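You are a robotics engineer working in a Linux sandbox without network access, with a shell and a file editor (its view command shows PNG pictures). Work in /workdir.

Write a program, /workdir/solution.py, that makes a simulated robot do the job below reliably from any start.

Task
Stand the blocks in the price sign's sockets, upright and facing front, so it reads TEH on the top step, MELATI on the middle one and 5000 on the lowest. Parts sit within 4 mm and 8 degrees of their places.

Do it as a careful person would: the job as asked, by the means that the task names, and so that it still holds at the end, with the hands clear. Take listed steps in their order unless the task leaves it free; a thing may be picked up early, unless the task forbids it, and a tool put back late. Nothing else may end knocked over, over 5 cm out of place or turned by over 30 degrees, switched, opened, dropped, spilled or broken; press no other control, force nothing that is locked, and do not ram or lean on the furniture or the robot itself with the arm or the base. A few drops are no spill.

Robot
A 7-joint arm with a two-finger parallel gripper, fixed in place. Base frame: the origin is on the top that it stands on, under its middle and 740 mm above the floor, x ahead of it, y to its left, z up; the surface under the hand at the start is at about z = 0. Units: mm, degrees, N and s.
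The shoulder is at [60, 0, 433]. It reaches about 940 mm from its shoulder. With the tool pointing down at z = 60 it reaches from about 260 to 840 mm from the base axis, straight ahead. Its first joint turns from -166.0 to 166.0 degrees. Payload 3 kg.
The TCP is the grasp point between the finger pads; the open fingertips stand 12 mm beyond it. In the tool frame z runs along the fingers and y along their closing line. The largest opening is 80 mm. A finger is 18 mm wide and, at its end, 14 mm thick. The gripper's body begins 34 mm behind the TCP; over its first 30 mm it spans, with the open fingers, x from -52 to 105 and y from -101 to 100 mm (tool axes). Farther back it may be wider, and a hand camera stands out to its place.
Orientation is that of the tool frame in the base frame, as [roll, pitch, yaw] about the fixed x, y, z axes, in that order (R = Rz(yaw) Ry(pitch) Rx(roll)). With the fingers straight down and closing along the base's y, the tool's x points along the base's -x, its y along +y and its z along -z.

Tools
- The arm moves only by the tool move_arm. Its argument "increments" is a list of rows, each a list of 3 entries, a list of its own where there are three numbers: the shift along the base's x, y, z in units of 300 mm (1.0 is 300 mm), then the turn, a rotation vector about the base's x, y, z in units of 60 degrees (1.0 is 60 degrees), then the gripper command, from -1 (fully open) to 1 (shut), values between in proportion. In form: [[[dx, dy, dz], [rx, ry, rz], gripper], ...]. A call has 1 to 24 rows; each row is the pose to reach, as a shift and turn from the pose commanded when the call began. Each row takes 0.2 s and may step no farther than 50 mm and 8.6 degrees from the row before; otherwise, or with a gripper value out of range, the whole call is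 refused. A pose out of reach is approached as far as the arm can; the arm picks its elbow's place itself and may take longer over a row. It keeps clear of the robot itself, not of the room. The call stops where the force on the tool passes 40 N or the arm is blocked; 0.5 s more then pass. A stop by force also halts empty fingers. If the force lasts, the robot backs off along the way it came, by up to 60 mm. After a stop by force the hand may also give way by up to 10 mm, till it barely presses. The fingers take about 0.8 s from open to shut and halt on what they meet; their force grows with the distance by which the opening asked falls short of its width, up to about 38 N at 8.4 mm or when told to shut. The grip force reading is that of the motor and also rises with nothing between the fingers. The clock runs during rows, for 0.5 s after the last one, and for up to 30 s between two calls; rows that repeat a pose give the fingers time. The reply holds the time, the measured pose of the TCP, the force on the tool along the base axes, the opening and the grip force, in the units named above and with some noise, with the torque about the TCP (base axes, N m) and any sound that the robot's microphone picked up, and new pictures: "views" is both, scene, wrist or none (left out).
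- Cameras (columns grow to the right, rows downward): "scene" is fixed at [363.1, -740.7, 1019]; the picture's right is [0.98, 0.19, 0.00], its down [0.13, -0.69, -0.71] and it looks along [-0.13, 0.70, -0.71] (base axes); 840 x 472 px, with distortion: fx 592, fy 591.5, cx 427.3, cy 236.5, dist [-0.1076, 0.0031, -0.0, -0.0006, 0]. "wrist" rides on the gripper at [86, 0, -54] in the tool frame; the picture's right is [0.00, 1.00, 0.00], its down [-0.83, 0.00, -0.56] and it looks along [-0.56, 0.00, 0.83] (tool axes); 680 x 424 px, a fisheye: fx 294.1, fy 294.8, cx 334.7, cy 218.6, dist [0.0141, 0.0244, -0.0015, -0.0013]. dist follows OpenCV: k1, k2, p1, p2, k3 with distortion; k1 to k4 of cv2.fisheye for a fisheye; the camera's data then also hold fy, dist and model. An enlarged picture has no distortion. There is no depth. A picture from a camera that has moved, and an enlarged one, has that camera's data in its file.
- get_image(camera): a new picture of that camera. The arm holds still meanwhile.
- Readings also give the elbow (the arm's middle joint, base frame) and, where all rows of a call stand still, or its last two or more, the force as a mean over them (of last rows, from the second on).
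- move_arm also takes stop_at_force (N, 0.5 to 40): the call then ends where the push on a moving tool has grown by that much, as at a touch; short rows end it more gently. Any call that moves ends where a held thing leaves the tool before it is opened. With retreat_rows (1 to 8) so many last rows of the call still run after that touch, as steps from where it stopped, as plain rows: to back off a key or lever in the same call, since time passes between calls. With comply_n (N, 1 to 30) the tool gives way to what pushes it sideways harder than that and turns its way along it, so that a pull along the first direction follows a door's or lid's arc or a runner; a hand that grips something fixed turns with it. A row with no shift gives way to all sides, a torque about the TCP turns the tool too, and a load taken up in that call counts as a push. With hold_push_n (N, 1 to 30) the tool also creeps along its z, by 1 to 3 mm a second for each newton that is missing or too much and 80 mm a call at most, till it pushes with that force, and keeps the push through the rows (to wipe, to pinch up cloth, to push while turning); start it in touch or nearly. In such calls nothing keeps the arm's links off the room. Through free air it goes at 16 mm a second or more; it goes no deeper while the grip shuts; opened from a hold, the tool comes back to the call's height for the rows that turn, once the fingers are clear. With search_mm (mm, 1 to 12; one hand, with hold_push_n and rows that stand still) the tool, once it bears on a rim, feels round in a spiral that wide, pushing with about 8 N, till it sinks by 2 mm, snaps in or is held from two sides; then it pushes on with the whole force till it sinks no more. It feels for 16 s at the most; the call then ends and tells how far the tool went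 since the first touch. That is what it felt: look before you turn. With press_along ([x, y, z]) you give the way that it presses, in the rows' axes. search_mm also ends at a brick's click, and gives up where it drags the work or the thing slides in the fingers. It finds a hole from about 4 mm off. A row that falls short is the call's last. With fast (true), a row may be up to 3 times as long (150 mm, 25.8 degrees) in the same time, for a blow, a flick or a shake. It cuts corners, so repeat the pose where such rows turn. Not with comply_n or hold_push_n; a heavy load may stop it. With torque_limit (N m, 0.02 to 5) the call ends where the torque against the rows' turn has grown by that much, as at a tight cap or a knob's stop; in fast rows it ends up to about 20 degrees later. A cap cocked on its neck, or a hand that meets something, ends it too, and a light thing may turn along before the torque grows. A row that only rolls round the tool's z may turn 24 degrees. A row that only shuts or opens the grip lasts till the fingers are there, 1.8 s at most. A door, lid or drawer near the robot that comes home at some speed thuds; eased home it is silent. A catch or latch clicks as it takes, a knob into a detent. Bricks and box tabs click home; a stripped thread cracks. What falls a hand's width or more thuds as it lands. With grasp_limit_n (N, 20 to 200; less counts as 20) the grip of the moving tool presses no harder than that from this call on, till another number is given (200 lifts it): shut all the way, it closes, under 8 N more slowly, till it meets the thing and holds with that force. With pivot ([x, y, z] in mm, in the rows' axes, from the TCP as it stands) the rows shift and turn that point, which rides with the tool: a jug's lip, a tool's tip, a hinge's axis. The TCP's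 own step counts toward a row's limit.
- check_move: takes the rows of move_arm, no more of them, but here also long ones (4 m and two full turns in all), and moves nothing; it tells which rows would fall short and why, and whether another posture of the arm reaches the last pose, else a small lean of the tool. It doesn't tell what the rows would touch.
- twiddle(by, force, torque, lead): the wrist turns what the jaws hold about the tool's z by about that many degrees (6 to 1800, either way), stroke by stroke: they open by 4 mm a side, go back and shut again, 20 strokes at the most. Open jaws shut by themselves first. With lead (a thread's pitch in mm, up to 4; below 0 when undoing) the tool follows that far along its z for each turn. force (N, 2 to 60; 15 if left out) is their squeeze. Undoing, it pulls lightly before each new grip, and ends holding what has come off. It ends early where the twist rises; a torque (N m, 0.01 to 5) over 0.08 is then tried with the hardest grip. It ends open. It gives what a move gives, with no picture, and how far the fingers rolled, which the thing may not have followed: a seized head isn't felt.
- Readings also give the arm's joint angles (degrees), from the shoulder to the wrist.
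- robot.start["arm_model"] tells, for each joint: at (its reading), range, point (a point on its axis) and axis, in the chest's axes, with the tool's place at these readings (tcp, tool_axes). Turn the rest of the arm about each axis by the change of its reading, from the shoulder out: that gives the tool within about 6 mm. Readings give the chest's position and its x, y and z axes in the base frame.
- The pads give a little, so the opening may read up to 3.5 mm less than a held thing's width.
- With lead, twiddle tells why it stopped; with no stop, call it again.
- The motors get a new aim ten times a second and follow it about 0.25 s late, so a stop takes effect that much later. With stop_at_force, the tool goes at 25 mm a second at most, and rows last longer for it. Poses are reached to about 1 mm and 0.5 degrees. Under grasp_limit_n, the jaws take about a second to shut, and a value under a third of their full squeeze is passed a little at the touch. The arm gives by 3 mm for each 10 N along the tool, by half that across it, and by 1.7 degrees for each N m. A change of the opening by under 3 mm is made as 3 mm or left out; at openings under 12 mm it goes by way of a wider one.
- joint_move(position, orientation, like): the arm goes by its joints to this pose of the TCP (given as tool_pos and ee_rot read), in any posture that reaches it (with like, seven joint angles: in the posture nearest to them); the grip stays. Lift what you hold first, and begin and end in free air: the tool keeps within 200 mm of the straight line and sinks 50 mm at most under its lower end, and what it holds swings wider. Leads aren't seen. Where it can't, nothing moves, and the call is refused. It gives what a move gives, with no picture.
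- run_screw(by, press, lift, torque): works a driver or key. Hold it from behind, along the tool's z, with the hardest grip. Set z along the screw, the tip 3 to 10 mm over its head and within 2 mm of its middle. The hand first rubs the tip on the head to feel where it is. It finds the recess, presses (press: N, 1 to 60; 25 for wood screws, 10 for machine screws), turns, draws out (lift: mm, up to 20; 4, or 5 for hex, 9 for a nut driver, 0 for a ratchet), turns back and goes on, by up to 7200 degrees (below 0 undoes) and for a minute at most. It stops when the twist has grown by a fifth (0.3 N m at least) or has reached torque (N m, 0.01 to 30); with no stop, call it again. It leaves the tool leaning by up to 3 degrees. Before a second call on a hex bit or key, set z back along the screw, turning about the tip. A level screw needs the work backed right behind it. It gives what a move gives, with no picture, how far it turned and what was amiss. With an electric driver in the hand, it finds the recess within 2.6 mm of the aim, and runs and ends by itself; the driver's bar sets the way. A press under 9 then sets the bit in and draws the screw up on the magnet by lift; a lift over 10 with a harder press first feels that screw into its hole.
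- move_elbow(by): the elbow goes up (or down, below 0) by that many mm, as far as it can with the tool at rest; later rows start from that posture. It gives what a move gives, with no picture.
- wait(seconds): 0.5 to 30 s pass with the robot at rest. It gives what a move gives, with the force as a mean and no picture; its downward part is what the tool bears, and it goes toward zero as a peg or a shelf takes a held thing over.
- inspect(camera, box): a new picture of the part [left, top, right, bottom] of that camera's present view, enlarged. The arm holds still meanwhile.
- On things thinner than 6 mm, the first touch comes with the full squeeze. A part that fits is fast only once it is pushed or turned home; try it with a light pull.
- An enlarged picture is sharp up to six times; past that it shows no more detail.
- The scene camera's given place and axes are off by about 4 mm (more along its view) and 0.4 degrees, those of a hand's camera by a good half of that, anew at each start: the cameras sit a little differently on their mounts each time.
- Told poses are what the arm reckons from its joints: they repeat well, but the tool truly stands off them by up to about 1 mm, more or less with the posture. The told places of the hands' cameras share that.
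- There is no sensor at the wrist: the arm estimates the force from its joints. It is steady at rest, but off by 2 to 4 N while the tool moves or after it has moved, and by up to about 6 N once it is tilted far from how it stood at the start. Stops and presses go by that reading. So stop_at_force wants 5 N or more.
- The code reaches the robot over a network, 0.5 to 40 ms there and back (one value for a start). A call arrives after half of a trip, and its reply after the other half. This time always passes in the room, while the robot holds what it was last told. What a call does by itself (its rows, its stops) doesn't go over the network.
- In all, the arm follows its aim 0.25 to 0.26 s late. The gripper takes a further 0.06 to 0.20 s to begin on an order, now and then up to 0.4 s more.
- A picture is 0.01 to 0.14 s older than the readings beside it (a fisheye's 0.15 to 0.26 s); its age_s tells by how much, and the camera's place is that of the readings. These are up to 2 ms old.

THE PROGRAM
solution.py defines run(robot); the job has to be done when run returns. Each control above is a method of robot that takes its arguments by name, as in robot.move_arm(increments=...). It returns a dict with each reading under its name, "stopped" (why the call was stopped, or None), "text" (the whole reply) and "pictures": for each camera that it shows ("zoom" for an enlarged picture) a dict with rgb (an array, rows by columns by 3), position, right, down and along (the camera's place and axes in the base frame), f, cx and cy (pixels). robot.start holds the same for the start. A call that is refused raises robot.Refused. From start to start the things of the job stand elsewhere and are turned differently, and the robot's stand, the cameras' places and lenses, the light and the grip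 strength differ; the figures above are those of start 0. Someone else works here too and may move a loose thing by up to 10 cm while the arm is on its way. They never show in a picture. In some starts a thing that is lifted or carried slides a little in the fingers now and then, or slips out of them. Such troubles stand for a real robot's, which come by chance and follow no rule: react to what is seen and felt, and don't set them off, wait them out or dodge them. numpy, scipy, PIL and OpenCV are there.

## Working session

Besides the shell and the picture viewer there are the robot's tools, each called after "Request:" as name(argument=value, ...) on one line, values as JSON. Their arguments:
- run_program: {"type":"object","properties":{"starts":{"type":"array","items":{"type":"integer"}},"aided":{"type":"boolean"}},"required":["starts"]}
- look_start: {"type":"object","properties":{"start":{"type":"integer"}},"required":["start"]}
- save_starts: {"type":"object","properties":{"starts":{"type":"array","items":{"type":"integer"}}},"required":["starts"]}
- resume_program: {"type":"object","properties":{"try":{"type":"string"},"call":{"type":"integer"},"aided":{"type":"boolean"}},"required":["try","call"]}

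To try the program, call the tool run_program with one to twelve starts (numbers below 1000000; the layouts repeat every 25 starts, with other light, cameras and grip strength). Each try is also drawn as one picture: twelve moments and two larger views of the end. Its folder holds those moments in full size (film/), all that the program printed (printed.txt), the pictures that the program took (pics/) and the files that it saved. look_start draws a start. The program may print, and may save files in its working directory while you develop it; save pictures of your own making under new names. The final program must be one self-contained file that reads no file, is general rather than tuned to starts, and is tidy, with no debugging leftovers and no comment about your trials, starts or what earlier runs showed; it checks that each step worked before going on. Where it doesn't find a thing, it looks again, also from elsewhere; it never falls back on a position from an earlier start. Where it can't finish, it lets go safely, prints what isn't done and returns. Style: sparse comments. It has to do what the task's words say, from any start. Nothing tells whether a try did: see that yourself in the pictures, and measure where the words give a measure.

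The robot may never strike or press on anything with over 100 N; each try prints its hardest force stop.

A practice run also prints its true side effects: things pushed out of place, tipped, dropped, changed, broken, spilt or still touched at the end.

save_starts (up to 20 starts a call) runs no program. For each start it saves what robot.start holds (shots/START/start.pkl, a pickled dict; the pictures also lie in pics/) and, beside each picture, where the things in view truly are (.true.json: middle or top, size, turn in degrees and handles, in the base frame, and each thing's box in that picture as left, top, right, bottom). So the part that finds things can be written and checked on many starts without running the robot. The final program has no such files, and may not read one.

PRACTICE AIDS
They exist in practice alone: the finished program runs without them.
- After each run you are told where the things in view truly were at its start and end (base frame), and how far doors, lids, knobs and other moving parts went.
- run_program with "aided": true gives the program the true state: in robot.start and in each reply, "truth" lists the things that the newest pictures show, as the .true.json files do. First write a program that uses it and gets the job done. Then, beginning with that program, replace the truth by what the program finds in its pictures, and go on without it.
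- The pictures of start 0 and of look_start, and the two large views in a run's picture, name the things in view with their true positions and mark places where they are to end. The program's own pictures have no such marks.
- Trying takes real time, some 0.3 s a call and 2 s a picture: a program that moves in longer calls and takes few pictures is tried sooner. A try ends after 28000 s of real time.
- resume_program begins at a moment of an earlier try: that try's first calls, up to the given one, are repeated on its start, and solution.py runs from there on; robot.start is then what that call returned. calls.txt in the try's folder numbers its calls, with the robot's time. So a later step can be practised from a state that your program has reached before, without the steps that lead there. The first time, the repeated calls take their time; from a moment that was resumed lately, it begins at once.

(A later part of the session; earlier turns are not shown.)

View /workdir/dev/t.png

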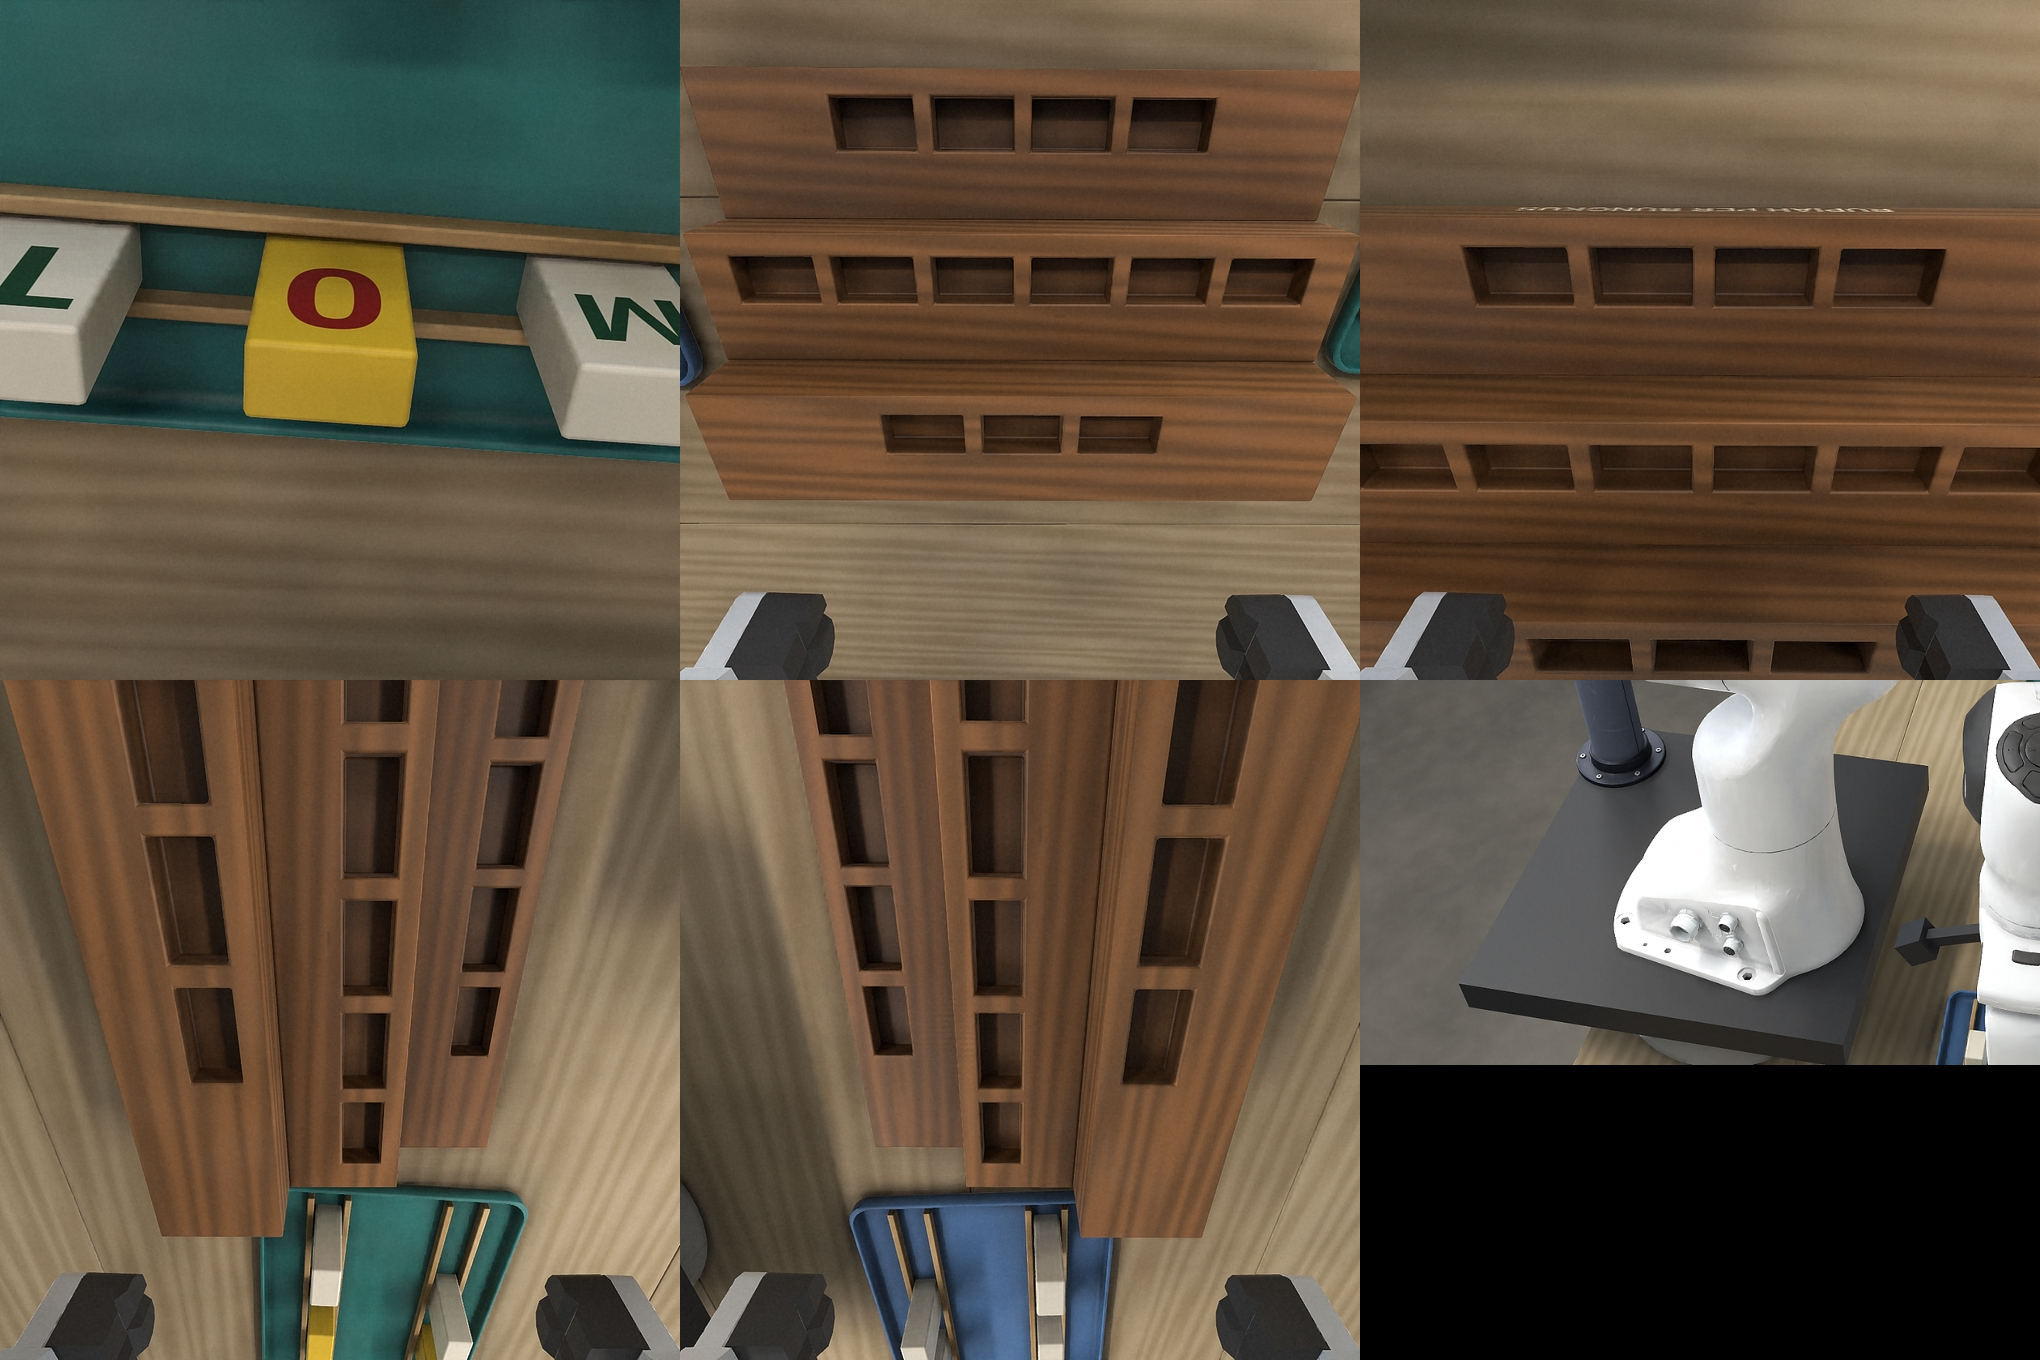

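```bash
cd /workdir; cat > dev/cam.py <<'E'
import numpy as np, cv2, json
class Cam:
    def __init__(s,p):
        s.p=np.array(p['position'],float); R=np.array([p['right'],p['down'],p['along']],float)
        u,_,v=np.linalg.svd(R); s.R=u@v
        s.K=np.array([[p['f'],0,p['cx']],[0,p.get('fy',p['f']),p['cy']],[0,0,1.]]); s.model=p.get('model'); s.d=np.array(p.get('dist',[0]*5),float)
    def proj(s,X):
        c=(np.asarray(X,float).reshape(-1,3)-s.p)@s.R.T
        if s.model=='fisheye': return cv2.fisheye.projectPoints(c[None],np.zeros(3),np.zeros(3),s.K,s.d)[0][0]
        return cv2.projectPoints(c,np.zeros(3),np.zeros(3),s.K,s.d)[0][:,0]
    def ray(s,uv):
        uv=np.asarray(uv,float).reshape(-1,1,2)
        n=(cv2.fisheye.undistortPoints(uv,s.K,s.d) if s.model=='fisheye' else cv2.undistortPoints(uv,s.K,s.d))[:,0]
        return np.c_[n,np.ones(len(n))]@s.R
    def onz(s,uv,z):
        r=s.ray(uv); return s.p+r*((z-s.p[2])/r[:,2])[:,None]
def load(f):
    return cv2.imread(f+'.png'), Cam(json.load(open(f+'.json')))
E
python3 - <<'E'
import sys; sys.path.insert(0,'dev')
from cam import *
np.set_printoptions(precision=1,suppress=True)
im,c=load('runs/004_start0/pics/007_zoom')
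print(c.onz([[148,95],[233,96],[155,151],[538,97],[527,153],[0,68],[45,218],[633,220]],30))
print(c.onz([[48,257],[134,257],[62,302],[636,259],[621,303],[5,233],[50,359]],60))
print(c.onz([[202,416],[283,416],[208,452],[483,417],[476,453],[6,395],[50,499],[627,500],[675,397]],90))
im,c=load('runs/004_start0/pics/034_zoom')
k=840/680
for z in (100,):print(c.onz(np.array([[100,304],[482,366],[568,87],[262,77],[300,55]])*k,z))
print(c.onz(np.array([[112,326],[568,110]])*k,70))
im,c=load('runs/004_start0/pics/014_wrist')
print(c.onz([[606,163]],100),c.onz([[574,146]],70),c.onz([[574,146]],75))
# rectified views
out=[]
for f in ('007_zoom','011_zoom','015_zoom','028_zoom'):
    im,c=load('runs/004_start0/pics/'+f)
    rows=[]
    for x0,z in ((240,30),(290,60),(340,90)):
        X,Y=np.meshgrid(np.arange(x0-5,x0+40,.2),np.arange(60,320,.2),indexing='ij')
        uv=c.proj(np.c_[X.ravel(),Y.ravel(),np.full(X.size,z)]).reshape(*X.shape,2).astype(np.float32)
        rows.append(cv2.remap(im,uv[...,0],uv[...,1],cv2.INTER_LINEAR))
    out.append(np.vstack(rows))
cv2.imwrite('dev/t.png',cv2.convertScaleAbs(np.vstack([np.hstack([out[0][:,:650],out[1][:,650:]]),np.hstack([out[3][:,:650],out[2][:,650:]])]),alpha=1.8))
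E
```

```text
[[243.9 119.3  30. ]
 [244.2 150.8  30. ]
 [261.5 118.2  30. ]
 [244.5 264.4  30. ]
 [262.2 264.2  30. ]
 [236.1  67.6  30. ]
 [285.2  67.   30. ]
 [286.2 314.2  30. ]]
[[294.4  80.   60. ]
 [294.4 112.5  60. ]
 [311.3  79.8  60. ]
 [295.3 303.2  60. ]
 [312.  303.   60. ]
 [286.   67.   60. ]
 [335.4  66.9  60. ]]
[[346.4 136.8  90. ]
 [346.5 168.2  90. ]
 [363.2 136.6  90. ]
 [347.1 246.1  90. ]
 [364.  246.   90. ]
 [337.2  64.5  90. ]
 [387.7  64.   90. ]
 [389.  316.4  90. ]
 [338.5 317.7  90. ]]
[[-202.4 -133.4  100. ]
 [ 142.5 -134.   100. ]
 [ 142.7  214.7  100. ]
 [-171.1  170.4  100. ]
 [-144.4  210.2  100. ]]
[[-199.2 -134.3   70. ]
 [ 142.7  211.7   70. ]]
[[137.8 213.3 100. ]] [[142.2 214.1  70. ]] [[147.4 212.6  75. ]]
```

View /workdir/dev/t.png

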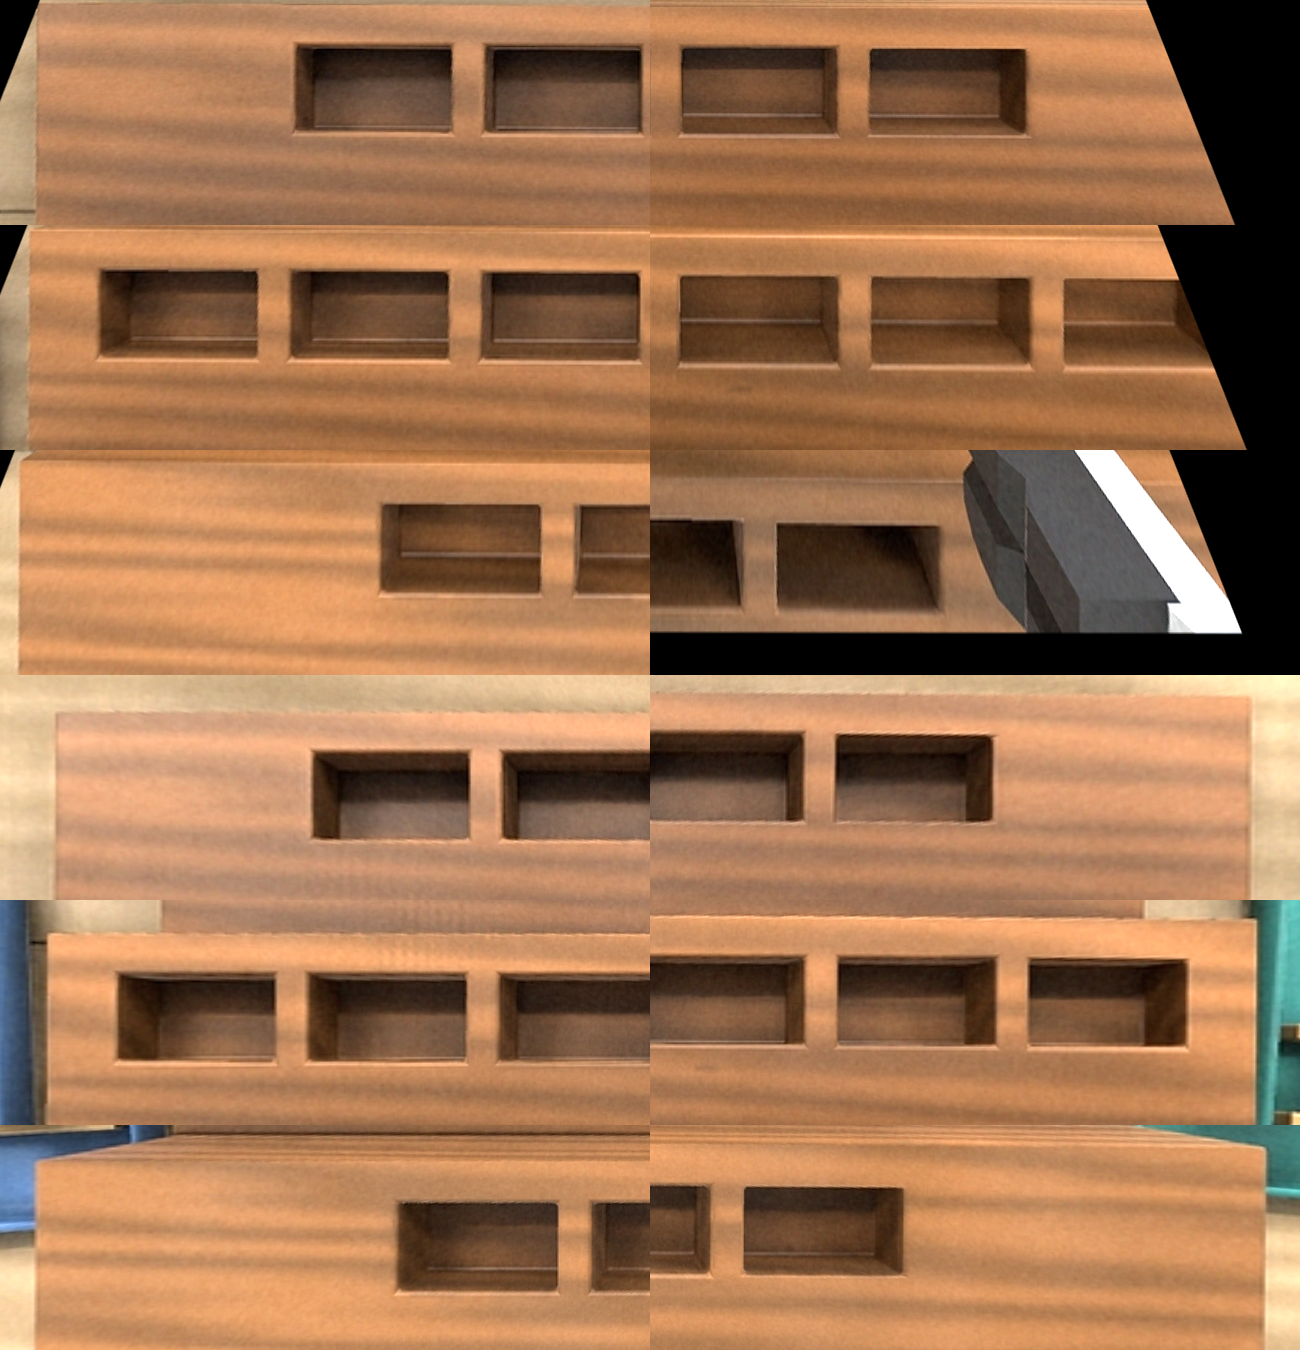

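```bash
cd /workdir; cat > dev/kin.py <<'E'
import numpy as np
from scipy.spatial.transform import Rotation
SHOULDER=np.array([60.,0,433]); UPPER=np.array([82.5,0,316]); FORE=np.array([-82.5,0,384]); WOFF=88.; WLEN=207.
LIM=np.array([[-164,164],[-99,99],[-164,164],[6,174],[-164,164],[-33,179],[-209,119.]])
def rot(axis,deg):
    a=np.radians(np.asarray(deg,float)); c,s=np.cos(a),np.sin(a)
    i,j=[(1,2),(2,0),(0,1)][axis]
    R=np.zeros(a.shape+(3,3)); R[...,axis,axis]=1; R[...,i,i]=c; R[...,j,j]=c; R[...,i,j]=-s; R[...,j,i]=s
    return R
def fk(q):
    q=np.asarray(q,float)
    R3=rot(2,q[...,0])@rot(1,q[...,1])@rot(2,q[...,2]); E=SHOULDER+R3@UPPER
    R4=R3@rot(1,q[...,3]); W=E+R4@FORE
    R6=R4@rot(2,q[...,4])@rot(1,q[...,5]); R=R6@rot(2,q[...,6])
    return W+R6@np.array([-WOFF,0,WLEN]),R,E,W
def ik(p,R,q7=np.arange(-208,119,2.)):
    R6=R@rot(2,-q7); v=p-R6@np.array([-WOFF,0,WLEN])-SHOULDER
    a,b=np.linalg.norm(UPPER),np.linalg.norm(FORE)
    with np.errstate(invalid='ignore'):
        q4=np.degrees(np.arccos(((v*v).sum(1)-a*a-b*b)/(2*a*b))+np.arctan2(82.5,316)+np.arctan2(82.5,384))
        v4=rot(1,-q4)@UPPER+FORE; v6=np.einsum('nij,ni->nj',R6,v)
        half=np.arccos(v4[:,2]/np.hypot(v6[:,0],v6[:,2]))
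    out=[]
    for s in (1,-1):
        q6=np.degrees(-np.arctan2(v6[:,0],v6[:,2])+s*half); q6=(q6+107)%360-107
        u=np.einsum('nij,nj->ni',rot(1,q6),v6)
        q5=(np.degrees(np.arctan2(v4[:,1],v4[:,0])-np.arctan2(u[:,1],u[:,0]))+180)%360-180
        R3=R6@rot(1,-q6)@rot(2,-q5)@rot(1,-q4)
        for t in (1,-1):
            q2=t*np.degrees(np.arccos(np.clip(R3[:,2,2],-1,1)))
            q1=np.degrees(np.arctan2(t*R3[:,1,2],t*R3[:,0,2])); q3=np.degrees(np.arctan2(t*R3[:,2,1],-t*R3[:,2,0]))
            out.append(np.c_[q1,q2,q3,q4,q5,q6,q7])
    q=np.vstack(out)
    return q[((q>=LIM[:,0])&(q<=LIM[:,1])).all(1)]
E
python3 - <<'E'
import sys,pickle,json; sys.path.insert(0,'dev')
from kin import *
from cam import *
np.set_printoptions(precision=1,suppress=True,linewidth=200)
for s in (0,1,4,15):
    d=pickle.load(open(f'shots/{s}/start.pkl','rb')); m=d['arm_model']
    p,R,E,W=fk(m['at']); print(p-d['tool_pos'],p-np.array(m['tcp'])-[0,0,433],Rotation.from_matrix(R).as_euler('xyz',degrees=True),d['ee_rot'],E-d['elbow'])
    q=ik(p,R,np.array([m['at'][6]])); print(q, m['at'])
for q,p in (([135.4, 31.5, -85.8, 168.5, 76.1, 32.3, 66.4],[315.3, 130.3, 179.7]),([89.4, 61.5, -74.7, 169.7, 99.3, 59.4, -78.9],[300.2, -100.4, 149.4]),([65.9, 36.9, -5.3, 128.3, 11.6, 15.3, -35.3],[329.5, 446.0, 80.5])):
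    print(fk(q)[0]-p, fk(q)[2])
L={}
for s in range(25):
    th={}
    for c in ('scene','wrist'):
        for t in json.load(open(f'shots/{s}/pics/000_{c}.true.json'))['things']: th[(t['name'],tuple(t['centre']))]=t
    L[s]=list(th.values())
    B=np.array([t['centre'] for t in L[s] if 'block' in t['name']]); r=np.hypot(B[:,0]-60,B[:,1])
    print(s,B[r.argmin()],r.min().round(),B[r.argmax()],r.max().round(), 'minx',B[:,0].min())
pickle.dump(L,open('dev/layouts.pkl','wb'))
# plate and pole in other starts
out=[]
for s in (1,3,4,13,15,21):
    im,c=load(f'shots/{s}/pics/000_scene')
    P=np.array([[-202,-134,100],[142,-134,100],[142,214,100],[-202,214,100]],float)
    for i in range(4):
        uv=c.proj(np.linspace(P[i],P[(i+1)%4],20)); cv2.polylines(im,[uv.astype(np.int32)],False,(0,255,255),1)
    uv=c.proj(np.linspace([-168,172,100],[-168,172,500],20)); cv2.polylines(im,[uv.astype(np.int32)],False,(0,255,255),1)
    out.append(cv2.resize(im,(630,354),interpolation=cv2.INTER_AREA))
cv2.imwrite('dev/t.png',np.vstack([np.hstack(out[:3]),np.hstack(out[3:])]))
E
```

```text
[ 0.1 -0.1  0.1] [ 0. -0. -0.] [ 180.    0. -180.] [-180.0, 0.0, -179.9] [-0.5  0.  -0.6]
[[ 59.3   5.    2.  133.1  -0.3  41.9  61.5]] [59.32, 5.05, 1.99, 133.06, -0.27, 41.89, 61.47]
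[ 0.  0. -0.] [-0.1  0.  -0.1] [-180.   -0. -180.] [180.0, 0.0, -180.0] [-0.2  0.2  0.2]
[[ 14.2  -2.6   1.  147.3   0.1  35.3  15.1]] [14.22, -2.59, 1.0, 147.3, 0.08, 35.31, 15.12]
[0.  0.1 0.1] [-0.1  0.1 -0. ] [180.   -0.1 179.8] [-180.0, -0.1, 179.8] [ 0.3 -0.2 -0.3]
[[ 14.2 -18.7 -49.6 145.6 -19.1  48.4 -20.8]] [14.2, -18.7, -49.59, 145.61, -19.06, 48.45, -20.77]
[-0.1 -0.1 -0.1] [ 0.   0.  -0.1] [ 179.9   -0.  -180. ] [179.9, 0.0, -180.0] [0.3 0.3 0.1]
[[ 89.3   5.3  -0.6 128.2   0.1  46.4  88.6]] [89.31, 5.3, -0.62, 128.16, 0.12, 46.44, 88.58]
[0.2 0.1 0.1] [ -3.5 178.1 699.3]
[-0.2 -0.1  0.1] [142.6 287.2 564.7]
[-0.1 -0.6 -0.5] [171.3 230.  636.4]
0 [251. -78.  31.] 206.0 [337. 561.  31.] 626.0 minx 244.0
1 [254. -13.  31.] 194.0 [330. 660.  31.] 713.0 minx 245.0
2 [ 234. -132.   31.] 218.0 [766. 278.  31.] 759.0 minx 194.0
3 [264.  31.  31.] 206.0 [361. 660.  31.] 725.0 minx 264.0
4 [ 233. -137.   31.] 221.0 [767. 303.  31.] 769.0 minx 195.0
5 [ 236. -125.   31.] 216.0 [791. 304.  31.] 792.0 minx 200.0
6 [256. -79.  31.] 211.0 [370. 591.  31.] 667.0 minx 256.0
7 [260.  14.  31.] 200.0 [359. 787.  31.] 842.0 minx 247.0
8 [255.  18.  31.] 196.0 [320. 680.  31.] 728.0 minx 241.0
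9 [260. -57.  31.] 208.0 [767. 421.  31.] 823.0 minx 260.0
10 [ 226. -141.   31.] 218.0 [811. 285.  31.] 803.0 minx 190.0
11 [ 214. -132.   31.] 203.0 [836. 328.  31.] 842.0 minx 214.0
12 [ 232. -122.   31.] 211.0 [815. 347.  31.] 831.0 minx 232.0
13 [246.  34.  31.] 189.0 [338. 671.  31.] 726.0 minx 246.0
14 [254. -75.  31.] 208.0 [361. 571.  31.] 645.0 minx 254.0
15 [250. -14.  31.] 191.0 [348. 679.  31.] 738.0 minx 246.0
16 [ 239. -140.   31.] 227.0 [805. 286.  31.] 798.0 minx 201.0
17 [255. -16.  31.] 196.0 [335. 692.  31.] 745.0 minx 250.0
18 [256.  21.  31.] 197.0 [342. 754.  31.] 805.0 minx 245.0
19 [257.  28.  31.] 199.0 [360. 788.  31.] 843.0 minx 252.0
20 [ 203. -135.   31.] 197.0 [731. 228.  31.] 709.0 minx 128.0
21 [ 116. -240.   31.] 246.0 [ 792. -352.   31.] 812.0 minx 6.0
22 [274. -92.  31.] 233.0 [792. 327.  31.] 802.0 minx 216.0
23 [275. 175.  31.] 277.0 [ 343. -478.   31.] 555.0 minx 245.0
24 [  93. -238.   31.] 240.0 [ 816. -324.   31.] 823.0 minx 83.0
```

View /workdir/dev/t.png

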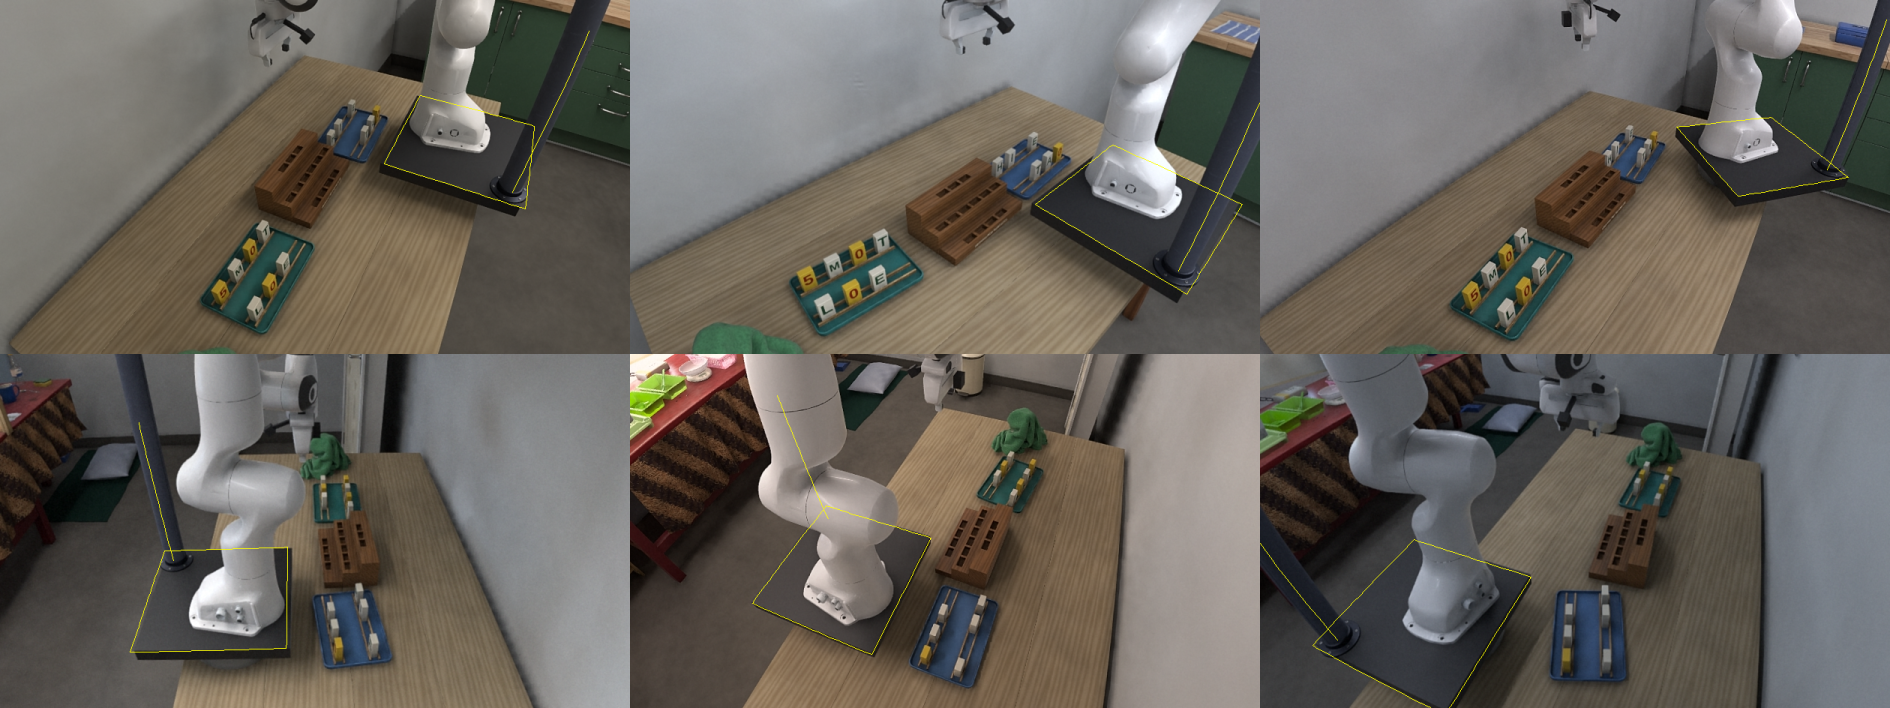

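```bash
cd /workdir; cat dev/kin.py > solution.py; cat >> solution.py <<'E'
import pickle
def pose(yaw,tilt=0,lean=0):
    return rot(2,yaw)@rot(1,180)@rot(1,tilt)@rot(0,lean)
class A:
    def __init__(s, robot):
        s.r = robot; s.last = robot.start; s.g = -1; s.log = []
    def go(s, p, R, step=40, **kw):
        p0 = np.array(s.last['tool_pos']); R0 = Rotation.from_euler('xyz', s.last['ee_rot'], degrees=True)
        d = np.array(p) - p0; rv = (Rotation.from_matrix(R) * R0.inv()).as_rotvec(degrees=True)
        n = int(max(1, np.ceil(np.linalg.norm(d) / step), np.ceil(np.linalg.norm(rv) / 8.4)))
        rows = [[list(d * (i + 1) / n / 300), list(rv * (i + 1) / n / 60), s.g] for i in range(n)]
        s.last = s.r.move_arm(increments=rows, **kw)
        print('go', s.last['t'], p, s.last['tool_pos'], s.last['ee_rot'], s.last['stopped'], s.last['joint angles'], s.last['wrist_force'])
        return s.last
    def jm(s,p,R,q=None):
        if q is None:
            Q=ik(np.array(p,float),R); q=Q[(np.abs(Q[:,2])+.3*np.abs(Q[:,4])+np.abs(Q[:,0])*.3).argmin()]
        try:
            s.last=s.r.joint_move(position=list(map(float,p)),orientation=Rotation.from_matrix(R).as_euler('xyz',degrees=True).tolist(),like=list(map(float,q)))
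        except s.r.Refused as e:
            print('refused',e); return
        print('jm',s.last['t'],p,s.last['tool_pos'],s.last['ee_rot'],np.round(q,1),s.last['joint angles'],s.last['stopped'])
    def snap(s, cam='wrist', box=None):
        r = s.r.get_image(camera=cam) if box is None else s.r.inspect(camera=cam, box=box)
        r['state']=s.last; s.log.append(r); return r

def run(robot):
    a = A(robot)
    c=robot.start['pictures']['scene']
    def box(p):
        v=np.array(p)-c['position']; u=c['cx']+c['f']*v@c['right']/(v@c['along']); w=c['cy']+c['f']*v@c['down']/(v@c['along'])
        return [int(u-110),int(w-90),int(u+110),int(w+90)]
    al=np.array(c['along']); P=np.array(c['position'])+al*750
    print(P)
    z=-np.array(c['right']); 
    dn=np.array(c['down'])
    for y in (al,-al,np.array(c['right'])):
        R=np.c_[np.cross(y,dn),y,dn]
        Q=ik(P+dn*60,R); print(len(Q))
        if len(Q): a.jm(P+dn*60,R); a.snap('scene',box(P))
    a.jm([600,-40,250],pose(0)); print(a.last['text'])
    for yaw,t,z in ((0,0,40),(0,-40,40),(0,-55,50),(0,-70,70),(0,-80,75),(180,20,45),(180,30,65),(180,45,90),(180,60,110)):
        p=[690,-40,z]
        a.jm([690,-40,z+100],pose(yaw,t)); a.go(p,pose(yaw,t))
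        a.go([690,-40,-5],pose(yaw,t),step=5,stop_at_force=6); print('PROBE',yaw,t,a.last['tool_pos'],a.last['ee_rot'],a.last['wrist_torque']); print(a.last['text'][:200])
        a.go([690,-40,z+100],pose(yaw,t))
    pickle.dump(a.log, open('explore2.pkl', 'wb'))
E
python3 - <<'E'
exec(open('/workdir/solution.py').read())
np.set_printoptions(precision=1,suppress=True)
for yaw,t,z in ((0,0,40),(0,-40,40),(0,-55,50),(0,-70,70),(0,-80,75),(180,20,45),(180,30,65),(180,45,90),(180,60,110)):
    R=pose(yaw,t); Q=ik(np.array([690,-40,z]),R); q=Q[(np.abs(Q[:,2])+.3*np.abs(Q[:,4])+np.abs(Q[:,0])*.3).argmin()]
    print(yaw,t,R[:,2]*100,R@[86,0,-54],q,fk(q)[3])
E
```

```text
0 0 [   0.    0. -100.] [-86.   0.  54.] [ -3.3  53.1  -0.3 101.2   0.6  25.8  -4. ] [602.2 -33.9 247. ]
0 -40 [ 64.3   0.  -76.6] [-100.6    0.   -13.9] [   4.2   54.6   -6.2   97.2  163.4   12.2 -160. ] [620.3  -9.9 251.7]Traceback (most recent call last):
  File "<stdin>", line 4, in <module>
ValueError: attempt to get argmin of an empty sequence
```

```bash
cd /workdir; sed -i 's/((0,0,40),(0,-40,40),(0,-55,50),(0,-70,70),(0,-80,75),(180,20,45),(180,30,65),(180,45,90),(180,60,110))/((0,0,40),(0,45,40),(0,55,50),(0,70,70),(0,80,75),(180,-25,45),(180,-35,65),(180,-45,90),(180,-60,110))/; s/690,-40/480,-40/g' solution.py
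python3 - <<'E'
exec(open('/workdir/solution.py').read())
np.set_printoptions(precision=1,suppress=True)
for yaw,t,z in ((0,0,40),(0,45,40),(0,55,50),(0,70,70),(0,80,75),(180,-25,45),(180,-35,65),(180,-45,90),(180,-60,110)):
    R=pose(yaw,t); Q=ik(np.array([480,-40,z]),R); q=Q[(np.abs(Q[:,2])+.3*np.abs(Q[:,4])+np.abs(Q[:,0])*.3).argmin()]
    print(yaw,t,R[:,2]*100,R@[86,0,-54],q,fk(q)[3])
E
```

```text
0 0 [   0.    0. -100.] [-86.   0.  54.] [ -5.3  37.7   0.  143.3   0.7  -1.1  -6. ] [392.5 -30.8 247. ]
0 45 [-70.7   0.  -70.7] [-22.6   0.   99. ] [ -3.7  48.9  -0.6 110.3  -2.8  65.7  -2. ] [564.2 -36.9 248.6]
0 55 [-81.9   0.  -57.4] [ -5.1   0.  101.4] [ -3.5  53.6  -0.5 101.4  -2.9  79.9  -2. ] [599.1 -36.9 240.8]
0 70 [-94.    0.  -34.2] [21.3  0.  99.3] [ -3.5  61.7  -0.2  87.4  -3.4 100.9  -2. ] [644.4 -36.9 223.4]
0 80 [-98.5   0.  -17.4] [38.2  0.  94.1] [ -3.6  69.2   0.2  76.4  -3.9 114.3  -2. ] [668.6 -36.9 197.6]
180 -25 [-42.3   0.  -90.6] [100.8  -0.   12.6] [  -4.7   39.2   -0.2  128.    -3.1   37.8 -182. ] [487.8 -36.9 269.8]
180 -35 [-57.4   0.  -81.9] [101.4  -0.   -5.1] [  -4.2   40.    -0.3  121.2   -3.    53.7 -182. ] [526.7 -36.9 285. ]
180 -45 [-70.7   0.  -70.7] [ 99.   -0.  -22.6] [  -3.9   41.7   -0.3  113.9   -3.    69.3 -182. ] [564.2 -36.9 298.6]
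180 -60 [-86.6   0.  -50. ] [ 89.8  -0.  -47.5] [  -3.7   48.7   -0.2  101.1   -3.2   90.2 -182. ] [615.3 -36.9 289.7]
```

Request:
run_program(starts=[24])

```text
start 24: the program ran to its end; ended at 71 s after 43 calls; force stops 0; side effects: none; picture: runs/005_start24/film.png
truly, at the start (base frame, mm): stepped sign stand middle [446.0, -319.0, 45.0], turned 179.0 degrees; letter block middle [208.0, -251.0, 31.0], turned 173.0 degrees; letter block middle [697.0, -244.0, 31.0], turned -178.0 degrees; letter block middle [256.0, -342.0, 31.0], turned 173.0 degrees; letter block middle [758.0, -327.0, 31.0], turned -178.0 degrees; letter block middle [83.0, -322.0, 31.0], turned 173.0 degrees; letter block middle [813.0, -240.0, 31.0], turned -178.0 degrees; letter block middle [151.0, -244.0, 31.0], turned 173.0 degrees; letter block middle [642.0, -331.0, 31.0], turned -178.0 degrees; letter block middle [199.0, -335.0, 31.0], turned 173.0 degrees; number block middle [816.0, -324.0, 31.0], turned -178.0 degrees; number block middle [755.0, -242.0, 31.0], turned -178.0 degrees; number block middle [93.0, -238.0, 31.0], turned 173.0 degrees; number block middle [700.0, -329.0, 31.0], turned -178.0 degrees
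truly, at the end (base frame, mm): stepped sign stand middle [446.0, -319.0, 45.0], turned 179.0 degrees; letter block middle [208.0, -251.0, 31.0], turned 173.0 degrees; letter block middle [697.0, -244.0, 31.0], turned -178.0 degrees; letter block middle [256.0, -342.0, 31.0], turned 173.0 degrees; letter block middle [758.0, -327.0, 31.0], turned -178.0 degrees; letter block middle [83.0, -322.0, 31.0], turned 173.0 degrees; letter block middle [813.0, -240.0, 31.0], turned -178.0 degrees; letter block middle [151.0, -244.0, 31.0], turned 173.0 degrees; letter block middle [642.0, -331.0, 31.0], turned -178.0 degrees; letter block middle [199.0, -335.0, 31.0], turned 173.0 degrees; number block middle [816.0, -324.0, 31.0], turned -178.0 degrees; number block middle [755.0, -242.0, 31.0], turned -178.0 degrees; number block middle [93.0, -238.0, 31.0], turned 173.0 degrees; number block middle [700.0, -329.0, 31.0], turned -178.0 degrees; teal letter tray middle [728.0, -288.0, 7.0], turned -178.0 degrees; blue letter tray middle [174.0, -292.0, 7.0], turned 173.0 degrees
pose now lies on the row's line, as far along as the tool got [-7.5, 47.6, 2.5, 117.5, -6.2, 49.7, -179.8] [0.0, -0.2, 1.8]
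PROBE 180 -35 [480.5, -40.4, 15.5] [-179.9, 34.7, 0.1] [-0.08, -0.11, 0.25]
t: 56.5
tool_pos: [480.5, -40.4, 15.5]
ee_rot: [-179.9, 34.7, 0.1]
wrist_force: [0.0, -0.2, 1.8]
wrist_torque: [-0.08, -0.11, 0.25]
grip_width: 79.9
grasp_force: 0.0
joint angles: [-7.5, 47.6, 2.5, 11
go 57.8 [480, -40, 165] [478.7, -39.8, 164.8] [179.8, 34.7, -0.3] None [-9.7, 25.5, 5.2, 126.1, -5.3, 63.3, -180.2] [0.6, -0.2, -0.4]
jm 58.8 [480, -40, 190] [480.2, -40.3, 189.6] [179.8, 45.0, 0.1] [  -5.1   28.5    1.   117.7   -3.4   78.8 -182. ] [-6.4, 28.5, 2.4, 117.6, -4.2, 78.8, -181.5] None
go 59.9 [480, -40, 90] [480.2, -39.6, 90.4] [180.0, 45.0, -0.2] None [-7.1, 41.7, 2.8, 113.8, -5.0, 69.6, -180.3] [0.7, 0.1, 0.1]
go 63.2 [480, -40, -5] [480.0, -40.0, 33.2] [180.0, 44.8, -0.2] stopped in row 14: the force on the tool changed by as much as was asked; the commanded pose now lies on the row's line, as far along as the tool got [-6.5, 49.9, 2.1, 109.9, -5.0, 65.1, -180.3] [-0.3, 0.7, 0.8]
PROBE 180 -45 [480.0, -40.0, 33.2] [180.0, 44.8, -0.2] [0.09, -0.07, 0.12]
t: 63.2
tool_pos: [480.0, -40.0, 33.2]
ee_rot: [180.0, 44.8, -0.2]
wrist_force: [-0.3, 0.7, 0.8]
wrist_torque: [0.09, -0.07, 0.12]
grip_width: 79.9
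grasp_force: 0.0
joint angles: [-6.5, 49.9, 2.1, 109
go 64.6 [480, -40, 190] [479.3, -39.8, 189.9] [-179.5, 45.0, 0.6] None [-8.4, 28.5, 4.4, 117.8, -4.7, 78.8, -181.2] [-1.0, -0.3, -1.0]
jm 65.7 [480, -40, 210] [480.3, -40.0, 209.7] [-179.9, 59.9, -0.1] [  -4.6   36.2    0.9  105.4   -3.6   98.4 -182. ] [-4.5, 36.2, 0.8, 105.3, -3.5, 98.3, -182.0] None
go 66.8 [480, -40, 110] [479.5, -40.0, 109.5] [179.9, 60.1, 0.2] None [-5.2, 48.7, 1.6, 101.1, -4.4, 90.2, -181.1] [0.1, 0.4, 0.3]
go 69.7 [480, -40, -5] [479.9, -40.0, 59.8] [179.9, 59.7, 0.2] stopped in row 12: the force on the tool changed by as much as was asked; the commanded pose now lies on the row's line, as far along as the tool got [-4.6, 55.5, 0.9, 97.4, -4.2, 86.9, -181.3] [-2.3, 0.3, 0.6]
PROBE 180 -60 [479.9, -40.0, 59.8] [179.9, 59.7, 0.2] [0.02, -0.12, 0.15]
t: 69.7
tool_pos: [479.9, -40.0, 59.8]
ee_rot: [179.9, 59.7, 0.2]
wrist_force: [-2.3, 0.3, 0.6]
wrist_torque: [0.02, -0.12, 0.15]
grip_width: 79.9
grasp_force: 0.0
joint angles: [-4.6, 55.5, 0.9, 97.4
go 71.0 [480, -40, 210] [479.0, -40.2, 210.3] [179.9, 59.9, -0.3] None [-4.9, 36.0, 1.1, 105.7, -3.6, 98.2, -181.8] [-1.3, 1.2, -1.1]
```

```bash
cd /workdir; grep -E "^PROBE|^jm|refused" runs/005_start24/printed.txt | cut -c1-200; grep stopped runs/005_start24/printed.txt | cut -c1-110; python3 - <<'E'
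import sys,pickle; sys.path.insert(0,'dev')
from kin import *
from cam import *
L=pickle.load(open('runs/005_start24/explore2.pkl','rb'))
out=[]
for r in L:
    p=r['pictures']['zoom']; c=Cam(p); im=p['rgb'][...,::-1].copy(); st=r['state']
    R=Rotation.from_euler('xyz',st['ee_rot'],degrees=True).as_matrix(); t=np.array(st['tool_pos'])
    ax=0 if abs(R[:,0]@c.R[2])<.5 else 1
    for a in range(-120,121,20):
        P=np.zeros((2,3)); P[:,ax]=a; P[:,2]=[20,-220]; uv=c.proj(P@R.T+t).astype(int); cv2.line(im,uv[0],uv[1],(0,255,255) if a else (0,0,255),1)
    for a in range(20,-221,-20):
        P=np.zeros((2,3)); P[:,2]=a; P[:,ax]=[-120,120]; uv=c.proj(P@R.T+t).astype(int); cv2.line(im,uv[0],uv[1],(0,255,255) if a else (0,0,255),1)
    out.append(cv2.resize(im,None,fx=.8,fy=.8,interpolation=cv2.INTER_AREA))
cv2.imwrite('dev/t.png',np.hstack(out))
E
```

```text
jm 2.9 [ 626.843 -211.441  243.984] [626.7, -211.6, 243.9] [-125.8, -0.1, -70.6] [-76.2  49.6  38.9 116.4 -94.9 -22.6 -64. ] [-74.5, 48.4, 37.0, 116.9, -92.6, -23.9, -65.2] None
refused it found no way there; nothing moved
jm 8.2 [ 626.843 -211.441  243.984] [626.9, -211.1, 243.6] [-179.6, 54.4, -160.1] [ -26.5   21.6    1.4  125.3  106.    36.1 -140. ] [-26.7, 21.7, 1.5, 125.4, 106.2, 36.2, -140.5] None
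jm 12.1 [600, -40, 250] [600.3, -39.8, 249.4] [179.9, 0.0, 179.9] [ -5.   14.7   0.8 129.1  -0.3  36.3  -4. ] [-3.7, 14.8, -0.6, 129.0, 0.4, 36.3, -4.5] None
jm 13.4 [480, -40, 140] [479.5, -40.1, 139.4] [179.8, 0.1, 179.9] [ -4.8  18.3  -0.5 150.4   0.8  11.4  -6. ] [-5.0, 18.3, -0.3, 150.5, 1.4, 11.1, -6.5] None
PROBE 0 0 [480.5, -39.6, 12.5] [-179.8, -0.1, 179.9] [-0.01, 0.05, 0.13]
jm 20.0 [480, -40, 140] [479.8, -39.6, 139.6] [179.9, -45.3, -180.0] [ -4.4  34.8   0.2 116.4  -3.2  73.8  -2. ] [-3.8, 35.0, -0.3, 116.2, -2.9, 74.0, -2.3] None
PROBE 0 45 [479.9, -40.1, 15.2] [179.8, -45.0, -179.9] [-0.02, -0.12, 0.25]
jm 25.4 [480, -40, 150] [480.0, -39.6, 150.2] [-179.9, -54.8, 179.9] [ -4.1  40.    0.2 107.9  -3.3  87.1  -2. ] [-3.3, 39.8, -0.5, 108.0, -3.0, 86.9, -2.2] None
PROBE 0 55 [479.7, -40.3, 16.9] [-180.0, -54.9, 180.0] [0.06, -0.16, 0.21]
jm 31.2 [480, -40, 170] [480.1, -40.4, 169.8] [179.5, -69.9, -179.5] [ -4.   48.1   0.5  95.3  -3.7 106.6  -2. ] [-2.9, 48.1, -0.9, 95.3, -3.0, 106.4, -2.8] None
PROBE 0 70 [480.0, -39.7, 33.5] [-179.3, -69.9, 179.3] [-0.03, -0.08, 0.2]
jm 37.2 [480, -40, 175] [480.0, -39.6, 175.2] [178.9, -79.8, -179.0] [ -4.   55.    0.8  86.5  -4.2 118.4  -2. ] [-3.7, 54.9, 0.4, 86.6, -3.9, 118.3, -2.3] None
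PROBE 0 80 [479.6, -40.6, 43.8] [-178.5, -80.1, 178.5] [-0.06, -0.07, 0.11]
jm 46.8 [480, -40, 145] [480.1, -40.0, 144.7] [-179.9, 24.9, 0.1] [  -1.1   23.6   -3.5  133.2   -0.8   48.2 -184. ] [-3.0, 23.5, -1.8, 133.3, -1.7, 48.0, -183.5] None
PROBE 180 -25 [480.1, -40.0, 15.0] [-180.0, 24.9, 0.1] [0.11, -0.04, 0.2]
jm 52.5 [480, -40, 165] [479.5, -40.0, 165.5] [-179.9, 35.1, 0.1] [  -5.5   25.7    1.1  125.6   -3.3   63.7 -182. ] [-6.7, 25.6, 2.2, 125.7, -3.8, 63.8, -181.7] None
PROBE 180 -35 [480.5, -40.4, 15.5] [-179.9, 34.7, 0.1] [-0.08, -0.11, 0.25]
jm 58.8 [480, -40, 190] [480.2, -40.3, 189.6] [179.8, 45.0, 0.1] [  -5.1   28.5    1.   117.7   -3.4   78.8 -182. ] [-6.4, 28.5, 2.4, 117.6, -4.2, 78.8, -181.5] None
PROBE 180 -45 [480.0, -40.0, 33.2] [180.0, 44.8, -0.2] [0.09, -0.07, 0.12]
jm 65.7 [480, -40, 210] [480.3, -40.0, 209.7] [-179.9, 59.9, -0.1] [  -4.6   36.2    0.9  105.4   -3.6   98.4 -182. ] [-4.5, 36.2, 0.8, 105.3, -3.5, 98.3, -182.0] None
PROBE 180 -60 [479.9, -40.0, 59.8] [179.9, 59.7, 0.2] [0.02, -0.12, 0.15]
go 16.6 [480, -40, -5] [480.5, -39.6, 12.5] [-179.8, -0.1, 179.9] stopped in row 8: the force on the tool chan
go 23.1 [480, -40, -5] [479.9, -40.1, 15.2] [179.8, -45.0, -179.9] stopped in row 7: the force on the tool cha
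go 28.8 [480, -40, -5] [479.7, -40.3, 16.9] [-180.0, -54.9, 180.0] stopped in row 9: the force on the tool cha
go 34.8 [480, -40, -5] [480.0, -39.7, 33.5] [-179.3, -69.9, 179.3] stopped in row 10: the force on the tool ch
go 40.5 [480, -40, -5] [479.6, -40.6, 43.8] [-178.5, -80.1, 178.5] stopped in row 9: the force on the tool cha
go 50.1 [480, -40, -5] [480.1, -40.0, 15.0] [-180.0, 24.9, 0.1] stopped in row 9: the force on the tool change
go 56.5 [480, -40, -5] [480.5, -40.4, 15.5] [-179.9, 34.7, 0.1] stopped in row 12: the force on the tool chang
go 63.2 [480, -40, -5] [480.0, -40.0, 33.2] [180.0, 44.8, -0.2] stopped in row 14: the force on the tool chang
go 69.7 [480, -40, -5] [479.9, -40.0, 59.8] [179.9, 59.7, 0.2] stopped in row 12: the force on the tool change
```

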